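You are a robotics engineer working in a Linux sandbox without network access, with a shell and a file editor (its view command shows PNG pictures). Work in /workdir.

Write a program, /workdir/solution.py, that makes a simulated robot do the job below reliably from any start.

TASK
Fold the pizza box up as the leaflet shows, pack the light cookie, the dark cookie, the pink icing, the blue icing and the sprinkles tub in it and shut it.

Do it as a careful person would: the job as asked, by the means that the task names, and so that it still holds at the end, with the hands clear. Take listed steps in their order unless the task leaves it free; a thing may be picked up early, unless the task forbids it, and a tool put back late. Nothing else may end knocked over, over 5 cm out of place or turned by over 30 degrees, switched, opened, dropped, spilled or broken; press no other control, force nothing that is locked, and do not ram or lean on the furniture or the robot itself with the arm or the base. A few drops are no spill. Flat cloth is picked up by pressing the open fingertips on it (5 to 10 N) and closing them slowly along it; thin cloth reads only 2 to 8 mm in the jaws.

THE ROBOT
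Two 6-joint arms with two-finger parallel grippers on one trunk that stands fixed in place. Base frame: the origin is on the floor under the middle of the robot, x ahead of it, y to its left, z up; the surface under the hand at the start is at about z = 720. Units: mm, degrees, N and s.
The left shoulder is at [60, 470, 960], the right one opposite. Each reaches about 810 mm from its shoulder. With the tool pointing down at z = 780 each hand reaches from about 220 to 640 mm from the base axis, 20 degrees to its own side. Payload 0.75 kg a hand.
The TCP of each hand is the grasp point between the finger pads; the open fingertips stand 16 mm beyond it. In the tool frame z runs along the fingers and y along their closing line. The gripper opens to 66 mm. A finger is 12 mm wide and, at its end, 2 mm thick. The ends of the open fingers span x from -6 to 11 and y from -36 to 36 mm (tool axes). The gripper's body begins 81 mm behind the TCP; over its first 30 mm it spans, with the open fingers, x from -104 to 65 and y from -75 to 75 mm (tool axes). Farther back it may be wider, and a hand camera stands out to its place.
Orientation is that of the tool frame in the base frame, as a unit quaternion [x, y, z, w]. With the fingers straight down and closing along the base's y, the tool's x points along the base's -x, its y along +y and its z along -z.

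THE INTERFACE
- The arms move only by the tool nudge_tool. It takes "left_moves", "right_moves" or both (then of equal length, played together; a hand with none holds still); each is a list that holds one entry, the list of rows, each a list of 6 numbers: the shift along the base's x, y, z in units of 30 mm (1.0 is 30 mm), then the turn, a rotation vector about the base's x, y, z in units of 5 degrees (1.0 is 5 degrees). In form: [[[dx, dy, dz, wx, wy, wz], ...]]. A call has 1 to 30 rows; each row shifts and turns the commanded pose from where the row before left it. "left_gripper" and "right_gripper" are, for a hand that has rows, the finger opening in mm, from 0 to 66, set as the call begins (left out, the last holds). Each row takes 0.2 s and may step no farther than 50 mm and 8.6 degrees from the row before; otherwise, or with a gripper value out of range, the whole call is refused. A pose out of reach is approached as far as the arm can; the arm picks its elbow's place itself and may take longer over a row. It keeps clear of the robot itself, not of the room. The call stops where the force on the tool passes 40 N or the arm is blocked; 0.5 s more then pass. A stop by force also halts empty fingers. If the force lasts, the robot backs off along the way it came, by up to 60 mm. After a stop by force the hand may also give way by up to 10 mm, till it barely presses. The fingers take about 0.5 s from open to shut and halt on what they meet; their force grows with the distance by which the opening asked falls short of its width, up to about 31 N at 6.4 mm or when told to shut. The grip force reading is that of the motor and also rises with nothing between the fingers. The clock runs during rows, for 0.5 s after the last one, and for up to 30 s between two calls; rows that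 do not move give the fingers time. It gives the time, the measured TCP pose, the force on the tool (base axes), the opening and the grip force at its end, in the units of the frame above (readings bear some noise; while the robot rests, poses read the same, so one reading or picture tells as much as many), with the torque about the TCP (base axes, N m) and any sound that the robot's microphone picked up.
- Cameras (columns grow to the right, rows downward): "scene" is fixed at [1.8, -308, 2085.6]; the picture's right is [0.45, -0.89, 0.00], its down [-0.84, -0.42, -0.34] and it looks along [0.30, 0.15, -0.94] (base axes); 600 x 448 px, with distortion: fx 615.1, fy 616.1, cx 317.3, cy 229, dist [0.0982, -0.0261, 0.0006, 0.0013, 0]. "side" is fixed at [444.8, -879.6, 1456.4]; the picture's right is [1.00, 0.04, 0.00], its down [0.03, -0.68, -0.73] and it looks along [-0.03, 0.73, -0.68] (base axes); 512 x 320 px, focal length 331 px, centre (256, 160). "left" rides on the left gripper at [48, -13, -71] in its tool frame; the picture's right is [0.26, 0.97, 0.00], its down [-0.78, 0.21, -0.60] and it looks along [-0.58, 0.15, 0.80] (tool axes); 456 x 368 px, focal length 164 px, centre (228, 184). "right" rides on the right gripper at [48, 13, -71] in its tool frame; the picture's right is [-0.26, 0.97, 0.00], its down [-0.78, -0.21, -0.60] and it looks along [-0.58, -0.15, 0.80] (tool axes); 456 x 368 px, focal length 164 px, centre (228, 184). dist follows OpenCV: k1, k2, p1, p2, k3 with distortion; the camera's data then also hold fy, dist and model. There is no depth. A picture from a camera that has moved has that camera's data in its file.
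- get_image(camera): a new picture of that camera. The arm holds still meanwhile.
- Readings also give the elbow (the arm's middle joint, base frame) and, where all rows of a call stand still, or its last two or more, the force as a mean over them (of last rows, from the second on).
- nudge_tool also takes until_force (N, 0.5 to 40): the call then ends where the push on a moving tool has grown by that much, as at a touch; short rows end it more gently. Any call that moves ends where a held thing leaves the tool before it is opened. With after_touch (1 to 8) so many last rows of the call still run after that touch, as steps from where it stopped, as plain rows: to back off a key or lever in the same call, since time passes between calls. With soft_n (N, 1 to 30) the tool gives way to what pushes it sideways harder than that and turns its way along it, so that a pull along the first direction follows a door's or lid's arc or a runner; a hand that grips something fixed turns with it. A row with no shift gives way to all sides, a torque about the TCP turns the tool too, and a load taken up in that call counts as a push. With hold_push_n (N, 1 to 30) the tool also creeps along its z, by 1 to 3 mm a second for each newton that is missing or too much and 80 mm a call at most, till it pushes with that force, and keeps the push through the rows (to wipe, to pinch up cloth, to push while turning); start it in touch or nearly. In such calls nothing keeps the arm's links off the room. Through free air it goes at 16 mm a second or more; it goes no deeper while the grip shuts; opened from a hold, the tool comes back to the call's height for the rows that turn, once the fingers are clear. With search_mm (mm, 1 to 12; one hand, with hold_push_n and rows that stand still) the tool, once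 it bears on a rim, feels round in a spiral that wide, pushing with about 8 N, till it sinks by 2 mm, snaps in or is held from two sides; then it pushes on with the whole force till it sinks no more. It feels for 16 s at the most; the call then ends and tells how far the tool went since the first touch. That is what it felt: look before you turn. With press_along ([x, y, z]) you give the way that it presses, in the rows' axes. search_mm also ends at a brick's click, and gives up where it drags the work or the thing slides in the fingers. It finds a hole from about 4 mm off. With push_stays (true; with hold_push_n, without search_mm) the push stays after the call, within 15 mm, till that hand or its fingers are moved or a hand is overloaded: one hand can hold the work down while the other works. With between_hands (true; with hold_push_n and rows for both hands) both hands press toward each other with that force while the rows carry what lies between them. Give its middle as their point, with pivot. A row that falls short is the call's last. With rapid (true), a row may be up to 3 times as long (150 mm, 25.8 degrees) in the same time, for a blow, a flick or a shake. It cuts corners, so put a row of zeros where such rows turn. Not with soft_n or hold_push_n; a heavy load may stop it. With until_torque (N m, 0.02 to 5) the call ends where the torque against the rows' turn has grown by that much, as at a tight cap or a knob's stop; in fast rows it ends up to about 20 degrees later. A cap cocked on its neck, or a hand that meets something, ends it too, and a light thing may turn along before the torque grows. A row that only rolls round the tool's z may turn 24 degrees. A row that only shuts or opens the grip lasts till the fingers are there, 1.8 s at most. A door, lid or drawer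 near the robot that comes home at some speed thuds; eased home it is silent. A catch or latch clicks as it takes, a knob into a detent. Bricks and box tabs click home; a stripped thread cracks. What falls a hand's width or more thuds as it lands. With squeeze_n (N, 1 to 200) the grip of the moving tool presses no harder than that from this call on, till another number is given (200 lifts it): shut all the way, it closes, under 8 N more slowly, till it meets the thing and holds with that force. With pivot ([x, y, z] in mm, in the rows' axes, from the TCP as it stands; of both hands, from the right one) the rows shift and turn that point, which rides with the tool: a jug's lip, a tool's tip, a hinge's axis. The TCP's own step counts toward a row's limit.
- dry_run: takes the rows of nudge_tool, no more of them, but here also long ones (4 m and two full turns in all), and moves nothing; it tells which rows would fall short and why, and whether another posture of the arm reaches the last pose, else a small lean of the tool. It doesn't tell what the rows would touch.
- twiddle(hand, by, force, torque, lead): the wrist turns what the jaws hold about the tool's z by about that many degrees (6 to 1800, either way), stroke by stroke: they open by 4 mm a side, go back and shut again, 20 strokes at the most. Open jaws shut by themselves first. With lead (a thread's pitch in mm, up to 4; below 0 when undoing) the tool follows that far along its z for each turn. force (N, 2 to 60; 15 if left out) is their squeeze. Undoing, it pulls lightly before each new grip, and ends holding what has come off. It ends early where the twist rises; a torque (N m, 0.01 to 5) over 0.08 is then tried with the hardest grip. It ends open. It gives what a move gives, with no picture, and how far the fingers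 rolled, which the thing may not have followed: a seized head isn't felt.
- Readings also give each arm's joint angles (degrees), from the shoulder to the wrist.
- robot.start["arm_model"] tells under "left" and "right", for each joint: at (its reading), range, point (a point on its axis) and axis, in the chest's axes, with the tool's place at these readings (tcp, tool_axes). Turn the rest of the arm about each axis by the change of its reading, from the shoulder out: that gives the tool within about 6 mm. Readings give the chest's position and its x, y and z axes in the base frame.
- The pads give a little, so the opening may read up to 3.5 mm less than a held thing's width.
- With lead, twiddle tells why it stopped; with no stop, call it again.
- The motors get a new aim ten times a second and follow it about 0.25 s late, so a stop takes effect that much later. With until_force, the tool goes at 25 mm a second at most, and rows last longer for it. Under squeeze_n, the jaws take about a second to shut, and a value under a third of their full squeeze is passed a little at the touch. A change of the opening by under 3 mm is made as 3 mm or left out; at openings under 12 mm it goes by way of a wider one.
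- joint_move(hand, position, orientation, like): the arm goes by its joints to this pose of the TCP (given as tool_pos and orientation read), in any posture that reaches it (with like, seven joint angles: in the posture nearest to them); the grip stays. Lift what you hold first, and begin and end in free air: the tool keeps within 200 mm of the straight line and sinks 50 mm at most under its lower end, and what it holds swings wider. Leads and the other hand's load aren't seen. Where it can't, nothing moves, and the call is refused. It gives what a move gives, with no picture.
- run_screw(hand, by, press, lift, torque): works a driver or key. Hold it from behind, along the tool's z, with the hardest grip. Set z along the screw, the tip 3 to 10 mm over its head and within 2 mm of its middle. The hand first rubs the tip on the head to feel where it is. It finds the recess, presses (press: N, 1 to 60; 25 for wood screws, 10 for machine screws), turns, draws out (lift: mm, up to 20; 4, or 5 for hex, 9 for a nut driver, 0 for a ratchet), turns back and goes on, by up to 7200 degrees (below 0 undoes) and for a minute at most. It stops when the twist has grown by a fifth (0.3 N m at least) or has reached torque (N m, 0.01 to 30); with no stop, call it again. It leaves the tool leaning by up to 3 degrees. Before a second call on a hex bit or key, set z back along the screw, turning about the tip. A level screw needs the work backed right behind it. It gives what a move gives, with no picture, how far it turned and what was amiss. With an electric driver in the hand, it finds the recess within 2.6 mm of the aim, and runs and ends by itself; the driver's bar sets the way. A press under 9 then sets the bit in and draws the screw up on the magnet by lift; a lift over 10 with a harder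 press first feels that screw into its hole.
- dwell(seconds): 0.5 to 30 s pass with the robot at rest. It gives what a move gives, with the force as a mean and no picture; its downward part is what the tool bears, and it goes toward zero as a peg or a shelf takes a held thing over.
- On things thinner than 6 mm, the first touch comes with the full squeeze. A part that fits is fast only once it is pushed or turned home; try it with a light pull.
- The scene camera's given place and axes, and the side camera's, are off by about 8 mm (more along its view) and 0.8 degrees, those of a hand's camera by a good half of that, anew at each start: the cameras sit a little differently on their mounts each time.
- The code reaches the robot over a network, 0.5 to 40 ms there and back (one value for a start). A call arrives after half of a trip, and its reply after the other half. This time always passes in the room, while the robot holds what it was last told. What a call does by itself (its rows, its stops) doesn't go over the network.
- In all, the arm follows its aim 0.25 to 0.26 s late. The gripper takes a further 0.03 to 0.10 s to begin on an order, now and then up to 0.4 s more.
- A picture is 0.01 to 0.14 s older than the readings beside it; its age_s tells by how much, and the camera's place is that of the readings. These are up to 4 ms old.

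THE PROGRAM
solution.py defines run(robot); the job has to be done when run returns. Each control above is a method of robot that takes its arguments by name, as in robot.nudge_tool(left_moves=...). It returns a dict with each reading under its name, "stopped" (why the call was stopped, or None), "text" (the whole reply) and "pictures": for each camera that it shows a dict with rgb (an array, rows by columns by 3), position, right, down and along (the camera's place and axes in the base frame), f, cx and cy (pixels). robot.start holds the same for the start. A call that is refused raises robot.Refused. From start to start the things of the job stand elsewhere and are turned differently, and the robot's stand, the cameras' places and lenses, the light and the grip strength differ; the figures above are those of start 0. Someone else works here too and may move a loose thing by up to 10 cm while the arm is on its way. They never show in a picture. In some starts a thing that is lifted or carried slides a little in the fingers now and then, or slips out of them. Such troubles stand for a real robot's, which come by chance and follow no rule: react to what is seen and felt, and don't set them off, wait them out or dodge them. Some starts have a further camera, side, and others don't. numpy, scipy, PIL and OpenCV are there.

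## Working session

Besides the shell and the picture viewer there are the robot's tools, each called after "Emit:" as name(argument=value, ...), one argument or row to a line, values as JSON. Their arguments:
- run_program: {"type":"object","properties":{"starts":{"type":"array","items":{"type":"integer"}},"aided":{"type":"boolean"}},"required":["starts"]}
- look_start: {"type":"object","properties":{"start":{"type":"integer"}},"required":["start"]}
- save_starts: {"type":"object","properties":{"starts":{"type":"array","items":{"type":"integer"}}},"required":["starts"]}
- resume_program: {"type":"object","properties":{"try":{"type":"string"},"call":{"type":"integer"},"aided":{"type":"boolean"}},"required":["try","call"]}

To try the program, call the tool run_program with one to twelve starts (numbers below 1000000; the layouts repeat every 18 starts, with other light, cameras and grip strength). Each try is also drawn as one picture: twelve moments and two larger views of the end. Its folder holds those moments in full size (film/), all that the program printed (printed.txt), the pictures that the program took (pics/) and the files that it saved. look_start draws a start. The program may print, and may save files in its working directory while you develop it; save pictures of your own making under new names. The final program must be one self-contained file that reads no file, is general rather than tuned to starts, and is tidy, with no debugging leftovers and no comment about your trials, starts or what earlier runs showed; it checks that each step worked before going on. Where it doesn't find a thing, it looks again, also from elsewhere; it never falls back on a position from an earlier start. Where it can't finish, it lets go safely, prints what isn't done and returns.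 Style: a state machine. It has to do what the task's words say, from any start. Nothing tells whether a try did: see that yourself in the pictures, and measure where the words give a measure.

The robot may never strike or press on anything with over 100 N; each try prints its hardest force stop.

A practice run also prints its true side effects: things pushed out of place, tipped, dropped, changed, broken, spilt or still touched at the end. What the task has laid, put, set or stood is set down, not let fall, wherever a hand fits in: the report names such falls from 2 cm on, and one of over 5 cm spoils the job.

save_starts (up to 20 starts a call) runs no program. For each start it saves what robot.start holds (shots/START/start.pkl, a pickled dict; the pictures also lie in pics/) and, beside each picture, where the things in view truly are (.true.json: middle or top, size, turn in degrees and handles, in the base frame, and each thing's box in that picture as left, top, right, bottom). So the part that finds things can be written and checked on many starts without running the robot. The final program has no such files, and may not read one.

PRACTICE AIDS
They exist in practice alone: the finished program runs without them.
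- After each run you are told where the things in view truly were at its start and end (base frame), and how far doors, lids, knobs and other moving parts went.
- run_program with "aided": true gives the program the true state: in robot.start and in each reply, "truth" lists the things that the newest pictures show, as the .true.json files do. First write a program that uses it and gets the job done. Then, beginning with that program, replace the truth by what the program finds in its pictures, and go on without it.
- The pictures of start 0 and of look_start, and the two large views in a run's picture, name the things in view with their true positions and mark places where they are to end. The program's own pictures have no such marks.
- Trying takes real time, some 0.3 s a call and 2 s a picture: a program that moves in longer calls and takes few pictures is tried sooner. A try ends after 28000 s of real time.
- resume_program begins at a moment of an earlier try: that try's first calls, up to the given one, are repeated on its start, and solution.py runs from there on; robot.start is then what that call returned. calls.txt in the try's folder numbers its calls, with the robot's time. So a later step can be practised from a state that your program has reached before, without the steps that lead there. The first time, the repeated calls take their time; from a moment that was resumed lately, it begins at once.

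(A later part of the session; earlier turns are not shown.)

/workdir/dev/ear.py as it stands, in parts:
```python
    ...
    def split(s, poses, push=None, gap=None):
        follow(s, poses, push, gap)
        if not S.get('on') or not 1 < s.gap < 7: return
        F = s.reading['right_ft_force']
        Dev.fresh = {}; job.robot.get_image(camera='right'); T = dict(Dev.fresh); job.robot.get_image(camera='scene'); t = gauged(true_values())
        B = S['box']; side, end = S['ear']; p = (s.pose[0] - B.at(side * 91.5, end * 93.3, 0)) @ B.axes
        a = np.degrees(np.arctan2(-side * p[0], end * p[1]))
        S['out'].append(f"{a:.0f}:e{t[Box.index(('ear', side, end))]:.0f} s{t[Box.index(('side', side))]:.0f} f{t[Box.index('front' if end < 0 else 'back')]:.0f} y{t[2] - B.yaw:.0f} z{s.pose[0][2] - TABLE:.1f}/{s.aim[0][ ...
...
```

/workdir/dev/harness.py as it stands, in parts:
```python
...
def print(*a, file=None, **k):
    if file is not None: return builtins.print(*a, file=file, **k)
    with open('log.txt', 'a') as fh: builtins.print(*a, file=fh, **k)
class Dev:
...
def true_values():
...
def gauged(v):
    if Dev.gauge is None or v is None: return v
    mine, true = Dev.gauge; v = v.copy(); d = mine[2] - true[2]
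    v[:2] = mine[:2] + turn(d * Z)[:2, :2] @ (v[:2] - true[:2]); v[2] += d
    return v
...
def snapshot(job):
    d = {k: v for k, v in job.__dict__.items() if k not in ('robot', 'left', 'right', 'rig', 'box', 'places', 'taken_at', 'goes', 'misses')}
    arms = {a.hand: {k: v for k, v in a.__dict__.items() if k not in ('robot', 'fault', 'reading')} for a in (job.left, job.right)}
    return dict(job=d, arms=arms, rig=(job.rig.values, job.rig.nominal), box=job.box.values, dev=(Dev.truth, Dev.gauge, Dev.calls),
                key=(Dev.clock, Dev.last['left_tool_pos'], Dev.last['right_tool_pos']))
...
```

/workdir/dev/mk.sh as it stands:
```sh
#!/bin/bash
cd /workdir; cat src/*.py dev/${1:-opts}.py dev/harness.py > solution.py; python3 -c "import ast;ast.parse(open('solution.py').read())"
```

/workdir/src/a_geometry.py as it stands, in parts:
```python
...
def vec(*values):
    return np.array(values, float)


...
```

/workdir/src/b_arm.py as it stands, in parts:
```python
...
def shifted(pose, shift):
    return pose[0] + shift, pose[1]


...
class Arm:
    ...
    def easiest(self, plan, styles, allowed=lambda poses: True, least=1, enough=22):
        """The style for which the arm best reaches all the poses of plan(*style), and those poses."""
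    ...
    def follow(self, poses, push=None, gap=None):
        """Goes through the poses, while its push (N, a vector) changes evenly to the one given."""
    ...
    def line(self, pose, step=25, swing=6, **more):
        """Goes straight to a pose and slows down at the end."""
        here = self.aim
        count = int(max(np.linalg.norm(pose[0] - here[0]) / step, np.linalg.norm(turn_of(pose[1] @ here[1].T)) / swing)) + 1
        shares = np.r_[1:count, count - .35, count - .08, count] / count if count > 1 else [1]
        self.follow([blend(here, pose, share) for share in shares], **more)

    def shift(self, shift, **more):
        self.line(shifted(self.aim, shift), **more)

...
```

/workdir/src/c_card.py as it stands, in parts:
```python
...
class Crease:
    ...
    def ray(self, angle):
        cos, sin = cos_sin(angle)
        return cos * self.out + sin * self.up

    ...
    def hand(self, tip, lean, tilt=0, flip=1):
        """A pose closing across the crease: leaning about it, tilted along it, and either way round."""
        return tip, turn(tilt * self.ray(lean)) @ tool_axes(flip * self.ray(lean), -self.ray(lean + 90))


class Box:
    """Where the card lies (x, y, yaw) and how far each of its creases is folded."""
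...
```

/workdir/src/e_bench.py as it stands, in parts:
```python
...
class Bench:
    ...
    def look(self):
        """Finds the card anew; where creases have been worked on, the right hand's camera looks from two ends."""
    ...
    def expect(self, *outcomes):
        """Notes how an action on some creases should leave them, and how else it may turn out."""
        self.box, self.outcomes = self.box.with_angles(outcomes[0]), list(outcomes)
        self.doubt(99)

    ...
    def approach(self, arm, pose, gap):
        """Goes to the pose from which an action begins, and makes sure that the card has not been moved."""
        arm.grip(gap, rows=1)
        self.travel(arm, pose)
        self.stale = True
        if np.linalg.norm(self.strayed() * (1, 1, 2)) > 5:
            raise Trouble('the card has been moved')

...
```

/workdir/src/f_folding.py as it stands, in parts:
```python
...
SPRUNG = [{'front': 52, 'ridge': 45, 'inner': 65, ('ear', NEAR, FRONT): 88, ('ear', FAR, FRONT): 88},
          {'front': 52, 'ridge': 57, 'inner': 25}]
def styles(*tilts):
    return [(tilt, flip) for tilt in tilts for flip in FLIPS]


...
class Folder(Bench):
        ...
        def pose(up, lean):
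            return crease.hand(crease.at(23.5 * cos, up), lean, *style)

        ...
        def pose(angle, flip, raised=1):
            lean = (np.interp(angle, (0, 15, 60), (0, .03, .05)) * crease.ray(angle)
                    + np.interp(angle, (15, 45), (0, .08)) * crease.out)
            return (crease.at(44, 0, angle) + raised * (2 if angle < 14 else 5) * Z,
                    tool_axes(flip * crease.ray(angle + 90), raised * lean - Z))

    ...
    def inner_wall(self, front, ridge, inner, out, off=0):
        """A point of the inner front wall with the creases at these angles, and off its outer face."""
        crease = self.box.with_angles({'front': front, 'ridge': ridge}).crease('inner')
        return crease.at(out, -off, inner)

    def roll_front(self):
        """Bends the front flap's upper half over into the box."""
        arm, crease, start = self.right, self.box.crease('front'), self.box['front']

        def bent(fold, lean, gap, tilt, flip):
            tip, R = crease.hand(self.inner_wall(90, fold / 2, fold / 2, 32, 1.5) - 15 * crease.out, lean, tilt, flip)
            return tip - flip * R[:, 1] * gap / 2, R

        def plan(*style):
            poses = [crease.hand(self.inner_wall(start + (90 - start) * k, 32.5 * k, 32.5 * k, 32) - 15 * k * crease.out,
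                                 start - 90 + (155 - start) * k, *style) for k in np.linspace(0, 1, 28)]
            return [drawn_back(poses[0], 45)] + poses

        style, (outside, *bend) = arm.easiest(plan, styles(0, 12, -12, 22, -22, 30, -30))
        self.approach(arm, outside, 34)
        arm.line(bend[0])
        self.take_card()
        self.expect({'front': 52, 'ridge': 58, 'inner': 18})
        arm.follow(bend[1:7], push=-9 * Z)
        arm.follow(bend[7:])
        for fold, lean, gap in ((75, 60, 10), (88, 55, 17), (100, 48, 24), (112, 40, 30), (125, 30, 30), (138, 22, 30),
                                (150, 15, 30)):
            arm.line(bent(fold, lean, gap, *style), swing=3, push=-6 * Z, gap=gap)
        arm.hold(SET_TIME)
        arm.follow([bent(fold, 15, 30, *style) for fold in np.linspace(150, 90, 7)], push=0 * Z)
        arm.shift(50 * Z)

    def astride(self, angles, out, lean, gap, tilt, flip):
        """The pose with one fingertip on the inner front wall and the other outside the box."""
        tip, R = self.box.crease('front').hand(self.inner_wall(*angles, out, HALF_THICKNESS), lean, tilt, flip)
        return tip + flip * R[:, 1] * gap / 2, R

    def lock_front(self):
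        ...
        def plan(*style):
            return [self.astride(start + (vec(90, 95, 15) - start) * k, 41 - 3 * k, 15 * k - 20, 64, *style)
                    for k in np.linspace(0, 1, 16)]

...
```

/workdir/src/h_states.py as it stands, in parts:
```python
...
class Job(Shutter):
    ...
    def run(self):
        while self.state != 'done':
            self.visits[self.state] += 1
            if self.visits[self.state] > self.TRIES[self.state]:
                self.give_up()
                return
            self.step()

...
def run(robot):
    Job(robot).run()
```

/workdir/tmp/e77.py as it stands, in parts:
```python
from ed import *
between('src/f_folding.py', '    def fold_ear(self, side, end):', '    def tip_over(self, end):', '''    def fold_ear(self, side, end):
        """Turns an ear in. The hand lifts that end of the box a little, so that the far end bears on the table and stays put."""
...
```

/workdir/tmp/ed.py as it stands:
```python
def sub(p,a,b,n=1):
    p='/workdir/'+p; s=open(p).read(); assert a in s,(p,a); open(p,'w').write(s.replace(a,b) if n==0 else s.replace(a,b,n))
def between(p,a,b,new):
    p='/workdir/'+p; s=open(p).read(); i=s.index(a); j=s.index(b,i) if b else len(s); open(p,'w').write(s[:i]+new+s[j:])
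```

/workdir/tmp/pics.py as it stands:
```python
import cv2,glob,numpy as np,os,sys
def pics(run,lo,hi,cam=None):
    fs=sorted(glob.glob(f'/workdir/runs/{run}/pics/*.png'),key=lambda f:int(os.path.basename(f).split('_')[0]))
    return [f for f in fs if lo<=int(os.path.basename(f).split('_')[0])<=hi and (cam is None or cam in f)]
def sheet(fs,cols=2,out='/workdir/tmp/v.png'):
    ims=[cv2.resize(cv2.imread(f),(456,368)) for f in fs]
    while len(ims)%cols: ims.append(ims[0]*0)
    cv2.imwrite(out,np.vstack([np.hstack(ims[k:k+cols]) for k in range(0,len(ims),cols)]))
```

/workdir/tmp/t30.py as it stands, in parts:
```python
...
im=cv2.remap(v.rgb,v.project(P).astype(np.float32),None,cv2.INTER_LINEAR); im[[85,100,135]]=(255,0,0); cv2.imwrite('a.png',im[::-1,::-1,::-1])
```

View /workdir/tmp/v.png

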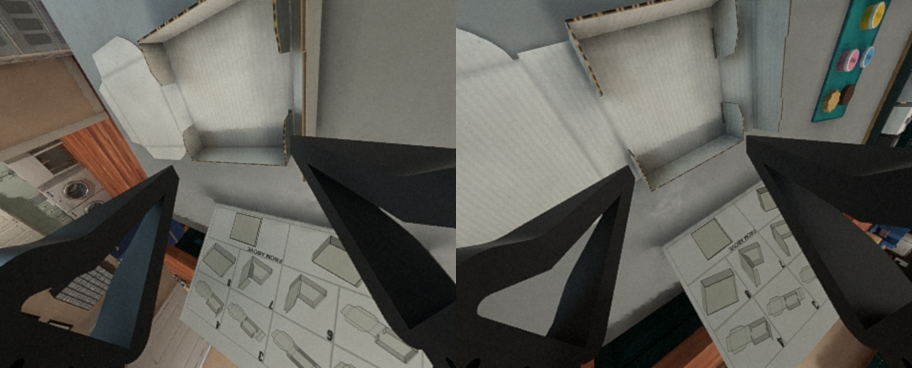

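```bash
cd /workdir && for D in runs/067* runs/077*; do echo -n "${D#runs/}: "; awk '/lock_front/{f=1} f&&/ r \[/{n++; if(n>=3&&n<=8) {sub(/^[^[]*/,""); printf "%s | ", $0}} n>8{exit}' $D/log.txt | sed -E 's/ +/ /g; s/\[ /[/g; s/([0-9]\.[0-9])[0-9]+/\1/g; s/F \[[-0-9]+ [-0-9]+ /F/g; s/\] g/ g/g; s/ g 6[56].[0-9] 0.[0-9]//g; s/e \[[-0-9]+ /e[/g; s/\[-?[0-9] (-[0-9]+ [0-9]+)\]/\1/g'; echo; done
```

```text
067_start1: -109 61 e[-1 -1] F-5 | -88 37 e[-2 2] F11 | -77 37 e[-1 0] F-6 g 43.8 45.1 3.7 | -78 33 e[-1 2] F13 g 41.4 41.9 2.6 | -79 29 e[0 3] F16 g 38.1 38.1 0.5 | -82 22 e[-2 -1] F6 g 34.6 34.3 0.9 | 
067_start10: -111 61 e[-2 -1] F-5 | -88 36 e[-2 1] F13 | -77 37 e[-1 0] F-3 g 43.8 45.0 3.0 | -79 35 e[-2 3] F12 g 41.4 43.4 4.4 | -81 27 e[-2 1] F7 g 38.1 38.5 0.1 | -82 24 e[-2 2] F7 g 34.6 33.3 0.6 | 
067_start3: -128 68 e[1 -1] F7 | -108 60 e[0 -1] F-6 | -87 35 e[-2 1] F15 | -77 36 e[-1 0] F-3 g 43.8 44.8 1.8 | -77 35 e[0 4] F16 g 41.4 43.5 5.3 | -78 30 e[1 3] F15 g 38.1 38.7 1.5 | 
067_start4: -132 68 e[0 -1] F6 | -110 62 e[-1 0] F-5 | -86 35 e[-1 1] F9 | -77 36 e[-1 -1] F-5 g 43.8 44.9 3.2 | -78 34 e[-1 3] F12 g 41.4 41.9 0.3 | -79 26 e[0 0] F8 g 38.1 38.2 0.7 | 
067_start6: -110 61 e[-1 0] F-5 | -87 36 e[-2 1] F14 | -77 37 e[-1 1] F-5 g 43.8 45.6 5.5 | -78 29 e[-1 -2] F7 g 41.4 43.0 3.3 | -78 26 e[1 -1] F7 g 38.1 38.0 0.5 | -81 22 e[0 -1] F7 g 34.6 33.2 0.5 | 
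067_start7: -133 68 e[0 -1] F5 | -111 61 e[-1 -2] F-5 | -88 36 e[-2 1] F13 | -77 38 e[-1 1] F-3 g 43.8 44.9 2.4 | -78 34 e[-1 3] F16 g 41.4 42.0 0.8 | -78 30 e[1 4] F15 g 38.1 38.4 1.3 | 
067_start8: -109 59 e[-1 -2] F-6 | -87 35 e[-2 0] F12 | -77 36 e[-1 0] F-6 g 43.8 44.9 4.0 | -78 35 e[-1 4] F15 g 41.4 43.2 7.4 | -79 26 e[0 0] F7 g 38.1 38.3 0.4 | -81 22 e[0 0] F0 g 34.6 34.5 1.0 | 
067_start9: -109 62 e[-1 0] F-3 | -87 36 e[-2 1] F15 | -78 37 e[-2 0] F-2 g 43.8 45.4 3.3 | -78 33 e[-1 2] F16 g 41.4 42.1 1.7 | -80 26 e[-1 0] F6 g 38.1 41.0 0.9 | -80 20 e[0 -2] F8 g 34.6 34.9 0.7 | 
077_start0: -129 68 e[1 0] F6 | -110 62 e[-1 1] F-4 | -87 36 e[-1 1] F12 | -76 36 e[0 0] F-4 g 43.8 46.2 6.1 | -77 34 e[0 3] F14 g 41.4 43.2 6.6 | -79 28 e[0 2] F12 g 38.1 38.1 1.1 | 
077_start1: -110 60 e[-2 -1] F-5 | -86 35 e[-1 1] F10 | -77 36 e[0 -1] F-5 g 43.8 45.6 5.6 | -77 29 e[1 -3] F7 g 41.4 41.6 0.0 | -79 25 e[0 -1] F9 g 38.1 36.7 0.4 | -80 21 e[1 -1] F8 g 34.6 34.0 0.8 | 
077_start11: -109 62 e[0 0] F-5 | -86 36 e[-1 1] F13 | -76 38 e[0 2] F-4 g 43.8 46.4 7.5 | -78 34 e[-1 3] F14 g 41.4 44.0 7.2 | -79 30 e[0 4] F15 g 38.1 38.3 1.1 | -82 22 e[-1 0] F6 g 34.6 34.8 0.4 | 
077_start12: -130 70 e[1 1] F7 | -108 61 e[1 -2] F-5 | -86 35 e[-1 0] F11 | -76 36 e[0 0] F-6 g 43.8 45.4 4.5 | -77 34 e[0 3] F15 g 41.4 43.9 7.0 | -79 26 e[0 0] F8 g 38.1 37.8 0.2 | 
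077_start13: -133 70 e[-1 1] F5 | -109 62 e[0 -1] F-5 | -86 35 e[-1 0] F10 | -77 35 e[-1 -2] F-7 g 43.8 45.1 3.5 | -78 32 e[-1 1] F12 g 41.4 41.3 1.3 | -79 26 e[0 0] F8 g 38.1 38.4 0.3 | 
077_start14: -111 62 e[-1 0] F-4 | -87 37 e[-1 3] F14 | -78 39 e[-1 2] F-2 g 43.8 45.1 4.1 | -78 35 e[0 3] F15 g 41.4 41.9 2.3 | -79 25 e[0 -1] F7 g 38.1 38.0 0.3 | -82 21 e[-2 -1] F7 g 34.6 36.1 0.9 | 
077_start15: -109 58 e[-1 -1] F-5 | -87 35 e[-1 1] F13 | -76 37 e[0 0] F-4 g 43.8 45.0 3.6 | -77 35 e[0 3] F14 g 41.4 42.9 3.1 | -78 30 e[1 4] F13 g 38.1 38.1 1.0 | -80 22 e[0 0] F0 g 34.6 33.8 0.6 | 
077_start16: -130 68 e[1 -1] F5 | -109 62 e[0 0] F-4 | -87 36 e[-1 2] F11 | -77 38 e[-1 1] F-4 g 43.8 46.4 8.5 | -78 34 e[0 2] F13 g 41.4 43.9 7.2 | -80 31 e[-2 5] F17 g 38.1 38.9 3.9 | 
077_start17: -109 59 e[-1 0] F-6 | -87 34 e[-1 0] F12 | -76 35 e[0 -1] F-5 g 43.8 45.2 4.4 | -76 32 e[1 1] F14 g 41.4 41.8 1.2 | -78 24 e[1 -3] F8 g 38.1 37.8 0.2 | -80 21 e[1 -1] F-1 g 34.6 33.1 0.8 | 
077_start2: -129 66 e[1 -1] F5 | -110 60 e[-1 -1] F-5 | -88 37 e[-2 2] F15 | -78 38 e[-1 2] F-4 g 43.8 45.8 6.0 | -78 36 e[-1 5] F18 g 41.4 42.6 3.0 | -79 30 e[-1 3] F16 g 38.1 38.7 0.9 | 
077_start3: -128 70 e[1 1] F5 | -107 60 e[0 -1] F-5 | -85 33 e[1 -2] F6 | -76 35 e[1 -1] F-6 g 43.8 44.2 0.2 | -77 30 e[0 -2] F6 g 41.4 41.0 0.0 | -79 24 e[0 -2] F5 g 38.1 38.1 0.0 | 
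077_start5: -129 68 e[1 1] F6 | -110 61 e[-1 -1] F-4 | -87 35 e[-2 0] F14 | -75 37 e[1 1] F-5 g 43.8 45.1 4.3 | -75 33 e[2 2] F16 g 41.4 42.2 2.2 | -76 28 e[3 2] F14 g 38.1 38.5 1.3 | 
```

```bash
cd /workdir && sed -i "s/'taken_at', 'goes', 'misses')}/'taken_at', 'goes', 'misses', 'fallen')}/" dev/harness.py && grep -n "front_wall" runs/077_start3/steps.txt | head -8; head -3 runs/077_start3/calls.txt | cut -c1-200; grep -nE "^ *4(2[6-9]|3[0-9]|40)\b" runs/077_start3/calls.txt | cut -c1-110; ls dev
```

```text
16:373 627.7 front_wall
17:384 653.7 front_wall
18:402 686.1 front_wall
19:429 732.7 front_wall
20:457 769.3 front_wall
21:475 798.2 front_wall
22:493 834.1 front_wall
23:511 872.6 front_wall
1 1.3 s joint_move
2 3.2 s joint_move
3 3.2 s get_image
426:426 720.7 s nudge_tool
427:427 729.2 s dwell
428:428 731.2 s nudge_tool
429:429 732.7 s nudge_tool
430:430 733.5 s nudge_tool
431:431 735.0 s joint_move
432:432 736.0 s nudge_tool
433:433 736.0 s get_image
434:434 737.9 s joint_move
435:435 738.6 s nudge_tool
436:436 738.6 s get_image
437:437 740.0 s joint_move
438:438 740.0 s get_image
439:439 746.6 s nudge_tool
440:440 747.5 s nudge_tool
arm0.py
base0.py
base1.py
base2.py
c.sh
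cam0.py
dbg.py
e1.py
e2.py
e3.py
e4.py
e5.py
e6.py
e7.py
e8.py
e9.py
ear.py
earv.py
earv.sh
f1.py
fit0.py
harness.py
kin0.py
l.sh
last.sh
mk.sh
mont.py
o1.py
opts.py
p.sh
prim0.py
s.sh
v.sh
z.py
```

```bash
cd /workdir && cat > dev/lock.py <<'EOF'


USE_TRUTH, EXTRA, STOP_AT = False, False, None
LOUD = []
VERBOSE = {}
def now(job):
    Dev.fresh = {}; job.robot.get_image(camera='right'); job.robot.get_image(camera='scene'); return Box(gauged(true_values()))
def MAIN(job):
    self = job; job.look()
    for first, last in ((41, 38), (37, 34), (33, 30), (41, 38), (43, 40)):
        arm, crease = self.right, self.box.crease('front')
        start = vec(self.box['front'], self.box['ridge'], self.box['inner'])
        def plan(*style):
            return [self.astride(start + (vec(90, 95, 15) - start) * k, first + (last - first) * k, 15 * k - 20, 64, *style) for k in np.linspace(0, 1, 16)]
        style, poses = arm.easiest(plan, styles(0, 12, -12))
        self.approach(arm, shifted(poses[0], 45 * Z + 8 * crease.out), 64)
        self.expect(*SPRUNG)
        arm.line(poses[0]); out = []
        def tell():
            B = now(job); tip = arm.pose[0] - style[1] * arm.pose[1][:, 1] * arm.gap / 2; c = B.crease('inner'); d = tip - c.origin
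            out.append(f"{B['front']:.0f},{B['ridge']:.0f},{B['inner']:.0f} o{d @ c.ray(B['inner']):.0f}/{-d @ c.ray(B['inner'] + 90):.0f} y{(B.middle - self.box.middle) @ self.box.axes[:, 1]:.0f} F{arm.reading['right_ft_force'][2]:.0f} f{arm.reading['right_finger_force']}")
        tell()
        arm.follow(poses[1:6], push=-5 * Z); tell()
        for k in (6, 8, 10, 12, 14):
            arm.follow(poses[k:k + 2]); tell()
        print(first, last, style, ' | '.join(out))
        arm.follow(poses[::-1], push=0 * Z); arm.shift(50 * Z); job.look()
EOF
dev/mk.sh lock
```

```text
(no output)
```

Emit:
resume_program(
  try="077_start3",
  call=429,
  aided=true,
)

```text
start 3: the program ran to its end; ended at 904 s after 180 calls; force stops 0; side effects: none; picture: runs/078_start3/film.png
truly, at the start (base frame, mm): pizza box middle [413.0, -246.0, 721.0], turned 165.0 degrees; light cookie middle [524.0, 62.0, 732.0], turned 82.0 degrees; pizza box inside top [413.0, -248.0, 723.0], turned 165.0 degrees; dark cookie middle [523.0, 139.0, 732.0], turned 102.0 degrees; pink icing middle [438.0, 74.0, 735.0], turned 82.0 degrees; blue icing middle [439.0, 151.0, 735.0], turned 82.0 degrees; sprinkles tub middle [361.0, 123.0, 735.0], turned 82.0 degrees; pizza box left side middle [525.0, -275.0, 721.0], turned to 0.0 degrees (shut 90.0, open 0.0); pizza box back wall middle [382.0, -363.0, 721.0], turned to -0.0 degrees (shut 90.0, open 0.0); pizza box left back ear middle [494.0, -392.0, 721.0], turned to 0.0 degrees (shut 90.0, open 0.0); pizza box front wall middle [444.0, -129.0, 721.0], turned to -0.0 degrees (shut 90.0, open 0.0); pizza box left front ear middle [556.0, -157.0, 721.0], turned to -0.0 degrees (shut 90.0, open 0.0); pizza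 box right side middle [301.0, -217.0, 721.0], turned to 0.0 degrees (shut 90.0, open 0.0); pizza box wall top middle [451.0, -103.0, 721.0], turned to -0.0 degrees (shut 90.0, open 0.0); teal party tray middle [448.0, 111.0, 725.0], turned 82.0 degrees; pizza box right back ear middle [271.0, -333.0, 721.0], turned to 0.0 degrees (shut 90.0, open 0.0)
truly, at the end (base frame, mm): pizza box middle [432.0, -404.0, 722.0], turned -173.0 degrees; light cookie middle [524.0, 62.0, 732.0], turned 82.0 degrees; pizza box inside top [432.0, -406.0, 723.0], turned -173.0 degrees; dark cookie middle [523.0, 139.0, 732.0], turned 102.0 degrees; pink icing middle [438.0, 74.0, 735.0], turned 82.0 degrees; blue icing middle [439.0, 151.0, 735.0], turned 82.0 degrees; sprinkles tub middle [361.0, 123.0, 735.0], turned 82.0 degrees; pizza box right lid wing middle [355.0, -655.0, 722.0], turned to 0.2 degrees (shut 90.0, open 0.0); pizza box lid middle [460.0, -639.0, 721.0], turned to 0.0 degrees (shut 90.0, open 0.0); pizza box lid flap middle [473.0, -749.0, 722.0], turned to 0.4 degrees (shut 90.0, open 0.0); pizza box right back ear middle [377.0, -505.0, 747.0], turned to 89.5 degrees (shut 90.0, open 0.0); pizza box back wall middle [446.0, -524.0, 721.0], turned to -0.0 degrees (shut 90.0, open 0.0); pizza box left lid wing middle [565.0, -630.0, 722.0], turned to 0.1 degrees (shut 90.0, open 0.0); pizza box left back ear middle [508.0, -489.0, 747.0], turned to 90.6 degrees (shut 90.0, open 0.0); pizza box right side middle [339.0, -415.0, 746.0], turned to 86.9 degrees (shut 90.0, open 0.0); teal party tray middle [448.0, 111.0, 725.0], turned 82.0 degrees
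truly, parts that move: pizza box left side turns from 90 (shut) to 0 (open) degrees: 0 at the start, 0 to 144.8 on the way, 86.5 at the end; pizza box back wall turns from 90 (shut) to 0 (open) degrees: -0 at the start, -2.3 to 3.3 on the way, -0 at the end; pizza box left back ear turns from 90 (shut) to 0 (open) degrees: 0 at the start, -20.2 to 152.9 on the way, 90.6 at the end; pizza box front wall turns from 90 (shut) to 0 (open) degrees: -0 at the start, -4 to 90.6 on the way, 49.8 at the end; pizza box left front ear turns from 90 (shut) to 0 (open) degrees: -0 at the start, -19.8 to 151.6 on the way, 88.7 at the end; pizza box right side turns from 90 (shut) to 0 (open) degrees: 0 at the start, 0 to 145.5 on the way, 86.9 at the end; pizza box wall top turns from 90 (shut) to 0 (open) degrees: -0 at the start, -0 to 97.7 on the way, 56.9 at the end; pizza box right back ear turns from 90 (shut) to 0 (open) degrees: 0 at the start, -22 to 151.1 on the way, 89.5 at the end
```

```bash
cd /workdir && cat runs/078*/log.txt | cut -c1-330
```

```text
restored 077_start3 732.7 front_wall
   moved [ 3 -9  0] err [ 0.7  1.3 -0. ] fr=52(+2) ri=57(-1) in=19(+1)
41 38 (0, 1) 50,60,19 o45/2 y1 F7 f0.1 | 59,73,22 o44/1 y2 F-5 f0.1 | 63,75,23 o44/1 y3 F-5 f0.0 | 67,79,24 o44/1 y4 F-5 f0.0 | 72,80,27 o44/1 y4 F-4 f0.1 | 76,83,28 o45/1 y4 F7 f0.2 | 79,76,43 o45/2 y4 F14 f0.1
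   moved [-1 -2  0] err [ 0.6  1.6 -0. ] fr=49(+4) ri=57(-34) in=20(+34) eNf=88(+0) eFf=88(+1)
37 34 (0, 1) 49,58,20 o39/2 y1 F6 f0.0 | 58,70,23 o39/2 y3 F-6 f0.1 | 64,73,24 o39/2 y3 F-6 f0.1 | 68,78,25 o38/2 y3 F-5 f0.1 | 72,79,28 o39/2 y3 F-3 f0.1 | 77,81,30 o39/2 y3 F0 f0.0 | 81,82,34 o39/2 y3 F11 f0.1
   moved [-1 -4  0] err [0.6 2.  0.1] fr=52(+7) ri=57(-57) in=20(+55) eNf=88(+0) eFf=88(+3)
33 30 (0, 1) 52,58,20 o33/2 y2 F6 f0.0 | 60,69,22 o34/2 y6 F-6 f0.0 | 64,72,23 o34/1 y6 F-5 f0.1 | 67,78,25 o34/1 y6 F-5 f0.1 | 72,79,27 o34/1 y6 F-3 f0.0 | 75,82,30 o34/1 y6 F-1 f0.0 | 78,76,42 o34/1 y6 F16 f0.0
   moved [ 0 -7  0] err [ 0.9  1.9 -0.1] fr=52(+2) ri=57(-4) in=21(+4) eNf=89(-0) eFf=89(+4)
41 38 (0, 1) 52,57,21 o43/2 y2 F6 f0.1 | 61,69,23 o42/2 y3 F-5 f0.1 | 64,73,25 o42/1 y4 F-5 f0.0 | 68,78,26 o42/2 y4 F-5 f0.0 | 72,79,29 o43/1 y4 F-4 f0.1 | 78,80,31 o43/1 y4 F6 f0.0 | 81,76,41 o43/1 y4 F13 f0.2
   moved [ 0 -5  0] err [ 0.7  2.5 -0. ] fr=52(+3) ri=57(-6) in=21(+5) eNf=88(-0) eFf=88(+1)
43 40 (0, 1) 50,60,21 o45/2 y2 F6 f0.2 | 58,70,24 o46/1 y3 F-5 f0.0 | 61,75,25 o46/1 y3 F-4 f0.0 | 65,79,27 o47/2 y3 F-4 f0.0 | 71,79,30 o47/1 y3 F-3 f0.0 | 76,81,32 o46/1 y3 F10 f0.1 | 78,71,47 o46/1 y3 F15 f0.1
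   moved [ 0 -4  0] err [ 1.   1.8 -0. ] fr=50(+2) ri=57(+1) in=22(-2) eNf=89(+0) eFf=89(+1) wF=0(+4)
904s#609 end front_wall cpu 64
```

```bash
cd /workdir/tmp && python3 - <<'EOF'
from ed import *
sub('src/f_folding.py', "k, 41 - 3 * k, 15 * k - 20", "k, LAND + (LAST - LAND) * k, 15 * k - 20")
sub('src/f_folding.py', '''        arm, crease, start = self.right, self.box.crease('front'), self.box['front']

        def bent(''', '''        arm, crease = self.right, self.box.crease('front')
        start = vec(self.box['front'], self.box['ridge'], self.box['inner'])

        def held(share, *style):
            angles = start + (vec(90, 32.5, 32.5) - start) * share
            return crease.hand(self.inner_wall(*angles, 32) - 15 * share * crease.out, angles.sum() - 90, *style)

        def bent(''')
sub('src/f_folding.py', '''            poses = [crease.hand(self.inner_wall(start + (90 - start) * k, 32.5 * k, 32.5 * k, 32) - 15 * k * crease.out,
                                 start - 90 + (155 - start) * k, *style) for k in np.linspace(0, 1, 28)]
''', '''            poses = [held(share, *style) for share in np.linspace(0, 1, 28)]
''')
EOF
cd ..; cat > dev/lock.py <<'EOF'


USE_TRUTH, EXTRA, STOP_AT = False, False, 'back_wall'
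LOUD = 'roll_front lock_front seat_tabs level_ridge'.split()
VERBOSE = {'lock_front': ('right', 'front', 'ridge', 'inner')}
LAND, LAST = 36, 35
def MAIN(job):
    job.run()
EOF
dev/mk.sh lock; for s in 2 15 17 16 1; do echo -n "$s: "; grep -B2 "lock_front" runs/077_start$s/log.txt | head -3 | tail -1;  grep front_wall runs/077_start$s/steps.txt | tr '\n' ' '; echo; done
```

```text
2: 761s#447 lock_front
382 647.9 front_wall 393 674.3 front_wall 411 708.0 front_wall 438 754.0 front_wall 469 793.5 front_wall 483 812.0 front_wall 
15: 677s#407 lock_front
342 566.7 front_wall 353 593.4 front_wall 371 625.6 front_wall 398 670.1 front_wall 428 706.4 front_wall 442 725.1 front_wall 
17: 771s#459 lock_front
394 663.2 front_wall 405 688.8 front_wall 423 720.2 front_wall 450 764.2 front_wall 481 803.2 front_wall 495 821.2 front_wall 
16: 770s#468 lock_front
403 659.9 front_wall 414 686.2 front_wall 432 718.4 front_wall 459 762.7 front_wall 490 801.9 front_wall 504 820.4 front_wall 
1: 769s#468 lock_front
403 660.5 front_wall 414 686.5 front_wall 432 718.4 front_wall 459 762.1 front_wall 490 800.1 front_wall 504 818.3 front_wall 
```

Emit:
resume_program(
  try="077_start3",
  call=457,
  aided=true,
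)

```text
start 3: the program ran to its end; ended at 898 s after 101 calls; force stops 0; side effects: none; picture: runs/079_start3/film.png
truly, at the start (base frame, mm): pizza box middle [413.0, -246.0, 721.0], turned 165.0 degrees; light cookie middle [524.0, 62.0, 732.0], turned 82.0 degrees; pizza box inside top [413.0, -248.0, 723.0], turned 165.0 degrees; dark cookie middle [523.0, 139.0, 732.0], turned 102.0 degrees; pink icing middle [438.0, 74.0, 735.0], turned 82.0 degrees; blue icing middle [439.0, 151.0, 735.0], turned 82.0 degrees; sprinkles tub middle [361.0, 123.0, 735.0], turned 82.0 degrees; pizza box left side middle [525.0, -275.0, 721.0], turned to 0.0 degrees (shut 90.0, open 0.0); pizza box back wall middle [382.0, -363.0, 721.0], turned to -0.0 degrees (shut 90.0, open 0.0); pizza box left back ear middle [494.0, -392.0, 721.0], turned to 0.0 degrees (shut 90.0, open 0.0); pizza box front wall middle [444.0, -129.0, 721.0], turned to -0.0 degrees (shut 90.0, open 0.0); pizza box left front ear middle [556.0, -157.0, 721.0], turned to -0.0 degrees (shut 90.0, open 0.0); pizza box right side middle [301.0, -217.0, 721.0], turned to 0.0 degrees (shut 90.0, open 0.0); pizza box wall top middle [451.0, -103.0, 721.0], turned to -0.0 degrees (shut 90.0, open 0.0); teal party tray middle [448.0, 111.0, 725.0], turned 82.0 degrees; pizza box right back ear middle [271.0, -333.0, 721.0], turned to 0.0 degrees (shut 90.0, open 0.0)
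truly, at the end (base frame, mm): pizza box middle [422.0, -384.0, 722.0], turned -172.0 degrees; light cookie middle [524.0, 62.0, 732.0], turned 82.0 degrees; pizza box inside top [422.0, -386.0, 723.0], turned -172.0 degrees; dark cookie middle [523.0, 139.0, 732.0], turned 102.0 degrees; pink icing middle [438.0, 74.0, 735.0], turned 82.0 degrees; blue icing middle [439.0, 151.0, 735.0], turned 82.0 degrees; sprinkles tub middle [361.0, 123.0, 735.0], turned 82.0 degrees; pizza box right lid wing middle [350.0, -636.0, 722.0], turned to 0.2 degrees (shut 90.0, open 0.0); pizza box lid flap middle [470.0, -728.0, 722.0], turned to 0.4 degrees (shut 90.0, open 0.0); pizza box lid middle [455.0, -618.0, 721.0], turned to 0.1 degrees (shut 90.0, open 0.0); pizza box right back ear middle [371.0, -485.0, 746.0], turned to 89.2 degrees (shut 90.0, open 0.0); pizza box left lid wing middle [560.0, -607.0, 722.0], turned to 0.1 degrees (shut 90.0, open 0.0); pizza box back wall middle [439.0, -503.0, 722.0], turned to -0.1 degrees (shut 90.0, open 0.0); pizza box left back ear middle [499.0, -467.0, 746.0], turned to 90.2 degrees (shut 90.0, open 0.0); pizza box right side middle [331.0, -396.0, 746.0], turned to 88.8 degrees (shut 90.0, open 0.0); teal party tray middle [448.0, 111.0, 725.0], turned 82.0 degrees
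truly, parts that move: pizza box left side turns from 90 (shut) to 0 (open) degrees: 0 at the start, 0 to 90.4 on the way, 88.8 at the end; pizza box back wall turns from 90 (shut) to 0 (open) degrees: -0 at the start, -0.1 to 0.7 on the way, -0.1 at the end; pizza box left back ear turns from 90 (shut) to 0 (open) degrees: 0 at the start, 0 to 90.6 on the way, 90.2 at the end; pizza box front wall turns from 90 (shut) to 0 (open) degrees: -0 at the start, -0 to 90.5 on the way, 89.5 at the end; pizza box left front ear turns from 90 (shut) to 0 (open) degrees: -0 at the start, -0 to 91.7 on the way, 89.6 at the end; pizza box right side turns from 90 (shut) to 0 (open) degrees: 0 at the start, 0 to 90.4 on the way, 88.8 at the end; pizza box wall top turns from 90 (shut) to 0 (open) degrees: -0 at the start, -0 to 90.3 on the way, 79 at the end; pizza box right back ear turns from 90 (shut) to 0 (open) degrees: 0 at the start, 0 to 89.5 on the way, 89.2 at the end
```

```bash
cd /workdir && cat runs/079*/log.txt | cut -c1-170 | sed -E 's/([0-9]\.[0-9])[0-9]+/\1/g; s/ +/ /g'
```

```text
restored 077_start3 769.3 front_wall
 moved [ 8 -8 0] err [ 1. 1.4 -0.2] fr=52(-0) ri=28(+14) in=14(-13) eNf=90(+0) eFf=90(+1)
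776s#465 roll_front
 moved [ 5 -32 0] err [ 1. 1.5 -0.1] fr=52(+1) ri=39(+14) in=36(-15)
 moved [ 1 -2 1] err [ 0.9 1.2 -0.2] ri=39(+14) in=36(-15)
849s#502 lock_front
851s#504 r [ 55 291 229] e [ 2 2 -1] F [-12 8 -2] g 64.0 63.7 0.1 fr=52? ri=39? in=36? d[-1 -1 0] t0
855s#508 r [ -1 -133 65] e [-1 1 0] F [-2 -4 5] g 63.7 0.1 fr=51 ri=42 in=36 d[-1 -1 0] t0
856s#510 r [ 0 -114 59] e [ 0 -1 -1] F [-13 -10 -4] g 63.7 0.0 fr=59 ri=53 in=40 d[ 0 -4 0] t0
859s#512 r [ 0 -89 35] e [ 0 -1 -1] F [-4 -3 8] g 63.7 0.0 fr=84 ri=70 in=51 d[ 0 -4 0] t0
860s#514 r [ 2 -75 33] e [ 2 1 -4] F [-12 -5 -7] g 43.8 44.2 1.2 fr=84 ri=73 in=53 d[ 1 -4 0] t1
861s#516 r [ 1 -76 29] e [ 1 1 -2] F [11 4 6] g 41.4 41.3 0.1 fr=85 ri=74 in=56 d[ 1 -5 0] t0
862s#518 r [ -1 -80 26] e [-1 -1 0] F [12 5 6] g 38.1 39.4 0.4 fr=86 ri=78 in=58 d[ 2 -3 0] t0
863s#520 r [ -2 -82 22] e [-2 -1 -1] F [8 3 7] g 34.6 34.6 0.6 fr=87 ri=82 in=59 d[2 0 0] t0
865s#522 r [ -3 -83 19] e [-3 -1 0] F [11 6 6] g 30.5 31.0 0.6 fr=88 ri=86 in=63 d[ 3 -1 -1] t0
866s#524 r [ -3 -87 17] e [-3 -2 1] F [8 3 8] g 26.1 24.6 1.8 fr=88 ri=90 in=67 d[3 1 0] t0
867s#526 r [ -4 -87 16] e [-4 0 2] F [13 8 10] g 21.2 20.5 9.3 fr=89 ri=90 in=71 d[4 0 0] t0
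868s#528 r [ -4 -88 16] e [-4 2 4] F [12 8 16] g 16.1 19.2 19.7 fr=89 ri=88 in=75 d[4 0 0] t0
869s#530 r [ -7 -96 20] e [-2 -3 3] F [ 5 3 -8] g 0.0 8.3 31.8 fr=90 ri=72 in=108 d[ 6 3 -1] t1
870s#532 r [ -7 -96 21] e [-3 -3 3] F [ 4 1 -9] g 0.0 8.3 31.6 fr=90 ri=72 in=108 d[ 6 4 -1] t1
871s#534 r [ -9 -98 20] e [-2 -1 0] F [-13 -4 -5] g 8.3 31.6 fr=90 ri=74 in=106 d[ 8 6 -1] t1
872s#536 r [ -7 -97 21] e [0 0 1] F [-13 -7 -6] g 8.6 32.7 fr=90 ri=77 in=103 d[7 5 0] t1
874s#538 r [ -7 -97 22] e [ 0 -1 1] F [-14 -5 -4] g 9.3 32.7 fr=90 ri=80 in=101 d[7 4 0] t2
874s#538 heard: click, click
875s#540 r [ -7 -96 21] e [0 0 1] F [-12 -4 -5] g 40.0 40.3 0.1 fr=90 ri=79 in=100 d[7 4 0] t0
877s#542 r [ -8 -97 75] e [-1 -1 -1] F [ 3 1 -9] g 40.3 0.0 fr=90 ri=79 in=100 d[7 4 0] t0
 moved [7 4 0] err [ 0.9 1.7 -0.1] fr=90(+2) ri=79(-0) in=100(+5) eNf=90(-1) eFf=90(+8)
883s#550 level_ridge
 moved [-3 -3 0] err [0.9 1.3 0.4] ri=79(+5)
898s#558 end done cpu 26
```

```bash
cd /workdir && sed -i 's/^LAND, LAST = .*/LAND, LAST = 29, 30/; s/STOP_AT = False, False, .back_wall./STOP_AT = False, False, "back_wall"/' dev/lock.py && dev/mk.sh lock
```

```text
(no output)
```

Emit:
resume_program(
  try="077_start3",
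  call=429,
  aided=true,
)

```text
start 3: the program ran to its end; ended at 794 s after 63 calls; force stops 0; side effects: none; picture: runs/080_start3/film.png
truly, at the start (base frame, mm): pizza box middle [413.0, -246.0, 721.0], turned 165.0 degrees; light cookie middle [524.0, 62.0, 732.0], turned 82.0 degrees; pizza box inside top [413.0, -248.0, 723.0], turned 165.0 degrees; dark cookie middle [523.0, 139.0, 732.0], turned 102.0 degrees; pink icing middle [438.0, 74.0, 735.0], turned 82.0 degrees; blue icing middle [439.0, 151.0, 735.0], turned 82.0 degrees; sprinkles tub middle [361.0, 123.0, 735.0], turned 82.0 degrees; pizza box left side middle [525.0, -275.0, 721.0], turned to 0.0 degrees (shut 90.0, open 0.0); pizza box back wall middle [382.0, -363.0, 721.0], turned to -0.0 degrees (shut 90.0, open 0.0); pizza box left back ear middle [494.0, -392.0, 721.0], turned to 0.0 degrees (shut 90.0, open 0.0); pizza box front wall middle [444.0, -129.0, 721.0], turned to -0.0 degrees (shut 90.0, open 0.0); pizza box left front ear middle [556.0, -157.0, 721.0], turned to -0.0 degrees (shut 90.0, open 0.0); pizza box right side middle [301.0, -217.0, 721.0], turned to 0.0 degrees (shut 90.0, open 0.0); pizza box wall top middle [451.0, -103.0, 721.0], turned to -0.0 degrees (shut 90.0, open 0.0); teal party tray middle [448.0, 111.0, 725.0], turned 82.0 degrees; pizza box right back ear middle [271.0, -333.0, 721.0], turned to 0.0 degrees (shut 90.0, open 0.0)
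truly, at the end (base frame, mm): pizza box middle [429.0, -391.0, 722.0], turned -172.0 degrees; light cookie middle [524.0, 62.0, 732.0], turned 82.0 degrees; pizza box inside top [429.0, -393.0, 723.0], turned -172.0 degrees; dark cookie middle [523.0, 139.0, 732.0], turned 102.0 degrees; pink icing middle [438.0, 74.0, 735.0], turned 82.0 degrees; blue icing middle [439.0, 151.0, 735.0], turned 82.0 degrees; sprinkles tub middle [361.0, 123.0, 735.0], turned 82.0 degrees; pizza box right lid wing middle [356.0, -643.0, 722.0], turned to 0.2 degrees (shut 90.0, open 0.0); pizza box lid middle [460.0, -626.0, 721.0], turned to 0.0 degrees (shut 90.0, open 0.0); pizza box lid flap middle [475.0, -736.0, 722.0], turned to 0.4 degrees (shut 90.0, open 0.0); pizza box right back ear middle [377.0, -493.0, 746.0], turned to 89.3 degrees (shut 90.0, open 0.0); pizza box left lid wing middle [565.0, -615.0, 722.0], turned to 0.1 degrees (shut 90.0, open 0.0); pizza box back wall middle [445.0, -511.0, 722.0], turned to -0.1 degrees (shut 90.0, open 0.0); pizza box left back ear middle [506.0, -475.0, 746.0], turned to 90.3 degrees (shut 90.0, open 0.0); pizza box right side middle [338.0, -404.0, 746.0], turned to 88.9 degrees (shut 90.0, open 0.0); teal party tray middle [448.0, 111.0, 725.0], turned 82.0 degrees
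truly, parts that move: pizza box left side turns from 90 (shut) to 0 (open) degrees: 0 at the start, 0 to 92 on the way, 88.8 at the end; pizza box back wall turns from 90 (shut) to 0 (open) degrees: -0 at the start, -0.4 to 0.6 on the way, -0.1 at the end; pizza box left back ear turns from 90 (shut) to 0 (open) degrees: 0 at the start, 0 to 90.6 on the way, 90.3 at the end; pizza box front wall turns from 90 (shut) to 0 (open) degrees: -0 at the start, -0 to 90.5 on the way, 89.5 at the end; pizza box left front ear turns from 90 (shut) to 0 (open) degrees: -0 at the start, -0 to 88.5 on the way, 88.5 at the end; pizza box right side turns from 90 (shut) to 0 (open) degrees: 0 at the start, 0 to 91.5 on the way, 88.9 at the end; pizza box wall top turns from 90 (shut) to 0 (open) degrees: -0 at the start, -0 to 97.1 on the way, 80 at the end; pizza box right back ear turns from 90 (shut) to 0 (open) degrees: 0 at the start, 0 to 89.5 on the way, 89.3 at the end
```

```bash
cd /workdir && cat runs/080*/log.txt | cut -c1-170 | sed -E 's/([0-9]\.[0-9])[0-9]+/\1/g; s/ +/ /g' | head -40
```

```text
restored 077_start3 732.7 front_wall
 moved [ 3 -9 0] err [ 0.7 1.2 -0.1] fr=52(+2) ri=57(-1) in=19(+1)
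740s#438 lock_front
746s#440 r [ 61 288 233] e [-2 4 3] F [-5 4 -2] g 64.0 65.9 0.0 fr=52? ri=57? in=19? d[-1 -1 0] t0
750s#444 r [ -2 -136 59] e [-2 0 0] F [-2 -2 5] g 65.9 0.0 fr=52 ri=60 in=19 d[-1 -1 0] t0
752s#446 r [ 0 -117 56] e [ 0 0 -1] F [-14 -10 -4] g 65.9 0.1 fr=60 ri=70 in=21 d[-1 -6 0] t0
754s#448 r [ -1 -95 41] e [-1 -2 4] F [-10 -6 4] g 65.9 0.1 fr=80 ri=83 in=32 d[-1 -6 0] t0
756s#450 r [ -1 -77 38] e [-1 -1 1] F [-13 -5 -2] g 43.8 44.2 0.0 fr=88 ri=85 in=28 d[ 0 -1 1] t0
757s#452 r [ 1 -78 30] e [ 1 -1 -1] F [11 4 8] g 41.4 41.0 0.1 fr=88 ri=93 in=31 d[ 0 -1 1] t0
758s#454 r [ -1 -79 25] e [-1 0 -1] F [12 5 8] g 38.1 38.1 0.8 fr=88 ri=97 in=36 d[ 0 -1 1] t0
760s#456 r [ -2 -81 22] e [-2 -1 0] F [3 1 1] g 34.6 33.6 1.5 fr=88 ri=97 in=42 d[1 0 0] t0
760s#456 STOP 1 (right hand): the held thing left the tool; the commanded pose is now the
760s#458 r [ -1 -82 19] e [-1 1 0] F [-7 -1 8] g 30.5 30.7 3.0 fr=88 ri=97 in=49 d[ 0 -1 0] t0
762s#460 r [ -1 -85 15] e [-1 0 -1] F [10 5 9] g 26.1 26.2 1.1 fr=89 ri=97 in=57 d[ 0 -1 0] t0
763s#462 r [ -2 -86 15] e [-2 1 1] F [10 5 13] g 21.2 22.1 6.8 fr=89 ri=96 in=64 d[ 1 -1 0] t0
765s#464 r [ -2 -87 15] e [-2 3 2] F [13 8 16] g 16.1 19.8 20.1 fr=89 ri=89 in=74 d[ 1 -1 0] t0
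766s#466 r [ -3 -93 17] e [-1 0 1] F [ 3 2 -6] g 0.0 15.7 20.3 fr=89 ri=78 in=91 d[1 4 0] t1
768s#468 r [ -3 -94 18] e [-1 -1 2] F [-1 -1 -7] g 0.0 8.3 32.7 fr=90 ri=75 in=106 d[1 2 0] t0
769s#470 r [ -1 -94 15] e [ 1 0 -3] F [-14 -6 -6] g 8.3 33.2 fr=90 ri=78 in=103 d[1 1 0] t0
770s#472 r [ -2 -94 16] e [ 1 1 -2] F [-15 -6 -5] g 8.6 32.7 fr=90 ri=80 in=100 d[1 0 0] t0
770s#472 heard: click, click
771s#474 r [ -1 -93 15] e [ 2 2 -2] F [-9 -3 -6] g 40.0 39.7 0.0 fr=90 ri=80 in=99 d[1 0 0] t0
772s#476 r [ -1 -94 70] e [ 2 0 -3] F [ 1 2 -10] g 39.7 0.1 fr=90 ri=80 in=99 d[1 0 0] t0
 moved [1 0 0] err [ 1.1 1.5 -0.1] fr=90(+2) ri=80(-0) in=99(+4) eNf=90(-1) eFf=88(-9)
779s#484 level_ridge
 moved [-3 -2 1] err [ 1.1 0.6 -0.3]
794s#492 end done cpu 13
```

```bash
cd /workdir/tmp && python3 - <<'EOF'
from ed import *
sub('src/f_folding.py', "k, LAND + (LAST - LAND) * k, 15 * k - 20", "k, 35, 15 * k - 20")
from pics import *
for n,(u,v) in ((820,(230,112)),(796,(232,108))):
    f=pics('077_start17',n,n)[0]; im=cv2.imread(f)[:,:,::-1].astype(float)
    red, green, blue = np.moveaxis(np.log(im + 12.), 2, 0)
    seen = np.dstack([red - green, blue - green, green])
    grey = (np.hypot(red - green, blue - green) < .25) & (green > np.median(green))
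    g=np.median(seen[grey],0); print(n,'grey',g.round(2), np.median(im[grey],0))
    for dv in (-28,-20,-8,8,20): print(dv, im[v+dv,u-10], (seen[v+dv,u-10]-g).round(2))
    print('tray',im[60,300],(seen[60,300]-g).round(2))
EOF
ls /workdir/tmp | tr '\n' ' ' | cut -c1-1500; ls /workdir/shots | wc -l
```

```text
820 grey [ 0.03 -0.07  5.45] [227. 221. 204.]
-28 [175. 169.  84.] [ 0.01 -0.56 -0.25]
-20 [255. 255. 248.] [-0.03  0.05  0.14]
-8 [255. 255. 125.] [-0.03 -0.59  0.14]
8 [255. 255. 147.] [-0.03 -0.45  0.14]
20 [255. 255. 136.] [-0.03 -0.52  0.14]
tray [ 79. 206. 194.] [-0.9   0.02 -0.07]
796 grey [ 0.02 -0.07  5.43] [223. 217. 198.]
-28 [ 60. 120. 137.] [-0.63  0.19 -0.55]
-20 [254. 255. 254.] [-0.03  0.07  0.15]
-8 [162. 245. 255.] [-0.41  0.11  0.12]
8 [155. 231. 249.] [-0.4   0.14  0.06]
20 [156. 247. 255.] [-0.46  0.1   0.12]
tray [ 68. 209. 199.] [-1.04  0.03 -0.04]
a.png all.pkl alllooks.pkl b.png body.pkl body.py body2.py body3.py cal.pkl cr d_vision_old.py dry.py dv_a.py dv_b.py e1.py e70.py e71.py e72.py e73.py e74.py e77.py ed.py ends.png ends.py f0.png f105.png f14.png f21.png f28.png f35.png f7.png f84.png f91.png f98.png j.py j2.py k.py lay.py lay2.py layouts.pkl lib.py lib2.py ov.png ov.py p.py p1.py p2.py p3.py p4.py p5.py p6.py p7.py p8.py p9.py pics.py pinch.py place.py place2.py place3.py place4.py place_back.pkl place_ears.pkl place_far.pkl place_flap.pkl place_front.pkl place_near.pkl place_sides.pkl pnp.pkl r.py reach.py reach_map.py rg.pkl scenes0.png scenes1.png t.py t1.py t10.py t11.py t2.py t20.py t21.py t22.py t23.py t24.py t25.py t26.py t3.py t30.py t31.py t4.py t5.py t6.py t7.py t8.py t9.py tab.py top.py top2.py v.png z.py 
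18
```

Emit:
save_starts(
  starts=[5000,5001,5002,5003,5004,5005,5006,5007,5008,5009,5010,5011,5012,5013,5014,5015,5016,5017,5018,5019],
)

```text
shots/5000: start.pkl, pics/000_scene.true.json, pics/000_right.true.json, pics/000_left.true.json, pics/000_side.true.json
shots/5001: start.pkl, pics/000_scene.true.json, pics/000_right.true.json, pics/000_left.true.json, pics/000_side.true.json
shots/5002: start.pkl, pics/000_scene.true.json, pics/000_right.true.json, pics/000_left.true.json, pics/000_side.true.json
shots/5003: start.pkl, pics/000_scene.true.json, pics/000_right.true.json, pics/000_left.true.json, pics/000_side.true.json
shots/5004: start.pkl, pics/000_scene.true.json, pics/000_right.true.json, pics/000_left.true.json, pics/000_side.true.json
shots/5005: start.pkl, pics/000_scene.true.json, pics/000_right.true.json, pics/000_left.true.json, pics/000_side.true.json
shots/5006: start.pkl, pics/000_scene.true.json, pics/000_right.true.json, pics/000_left.true.json, pics/000_side.true.json
shots/5007: start.pkl, pics/000_scene.true.json, pics/000_right.true.json, pics/000_left.true.json, pics/000_side.true.json
shots/5008: start.pkl, pics/000_scene.true.json, pics/000_right.true.json, pics/000_left.true.json, pics/000_side.true.json
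shots/5009: start.pkl, pics/000_scene.true.json, pics/000_right.true.json, pics/000_left.true.json, pics/000_side.true.json
shots/5010: start.pkl, pics/000_scene.true.json, pics/000_right.true.json, pics/000_left.true.json, pics/000_side.true.json
shots/5011: start.pkl, pics/000_scene.true.json, pics/000_right.true.json, pics/000_left.true.json, pics/000_side.true.json
shots/5012: start.pkl, pics/000_scene.true.json, pics/000_right.true.json, pics/000_left.true.json, pics/000_side.true.json
shots/5013: start.pkl, pics/000_scene.true.json, pics/000_right.true.json, pics/000_left.true.json, pics/000_side.true.json
shots/5014: start.pkl, pics/000_scene.true.json, pics/000_right.true.json, pics/000_left.true.json, pics/000_side.true.json
shots/5015: start.pkl, pics/000_scene.true.json, pics/000_right.true.json, pics/000_left.true.json, pics/000_side.true.json
shots/5016: start.pkl, pics/000_scene.true.json, pics/000_right.true.json, pics/000_left.true.json, pics/000_side.true.json
shots/5017: start.pkl, pics/000_scene.true.json, pics/000_right.true.json, pics/000_left.true.json, pics/000_side.true.json
shots/5018: start.pkl, pics/000_scene.true.json, pics/000_right.true.json, pics/000_left.true.json, pics/000_side.true.json
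shots/5019: start.pkl, pics/000_scene.true.json, pics/000_right.true.json, pics/000_left.true.json, pics/000_side.true.json
```

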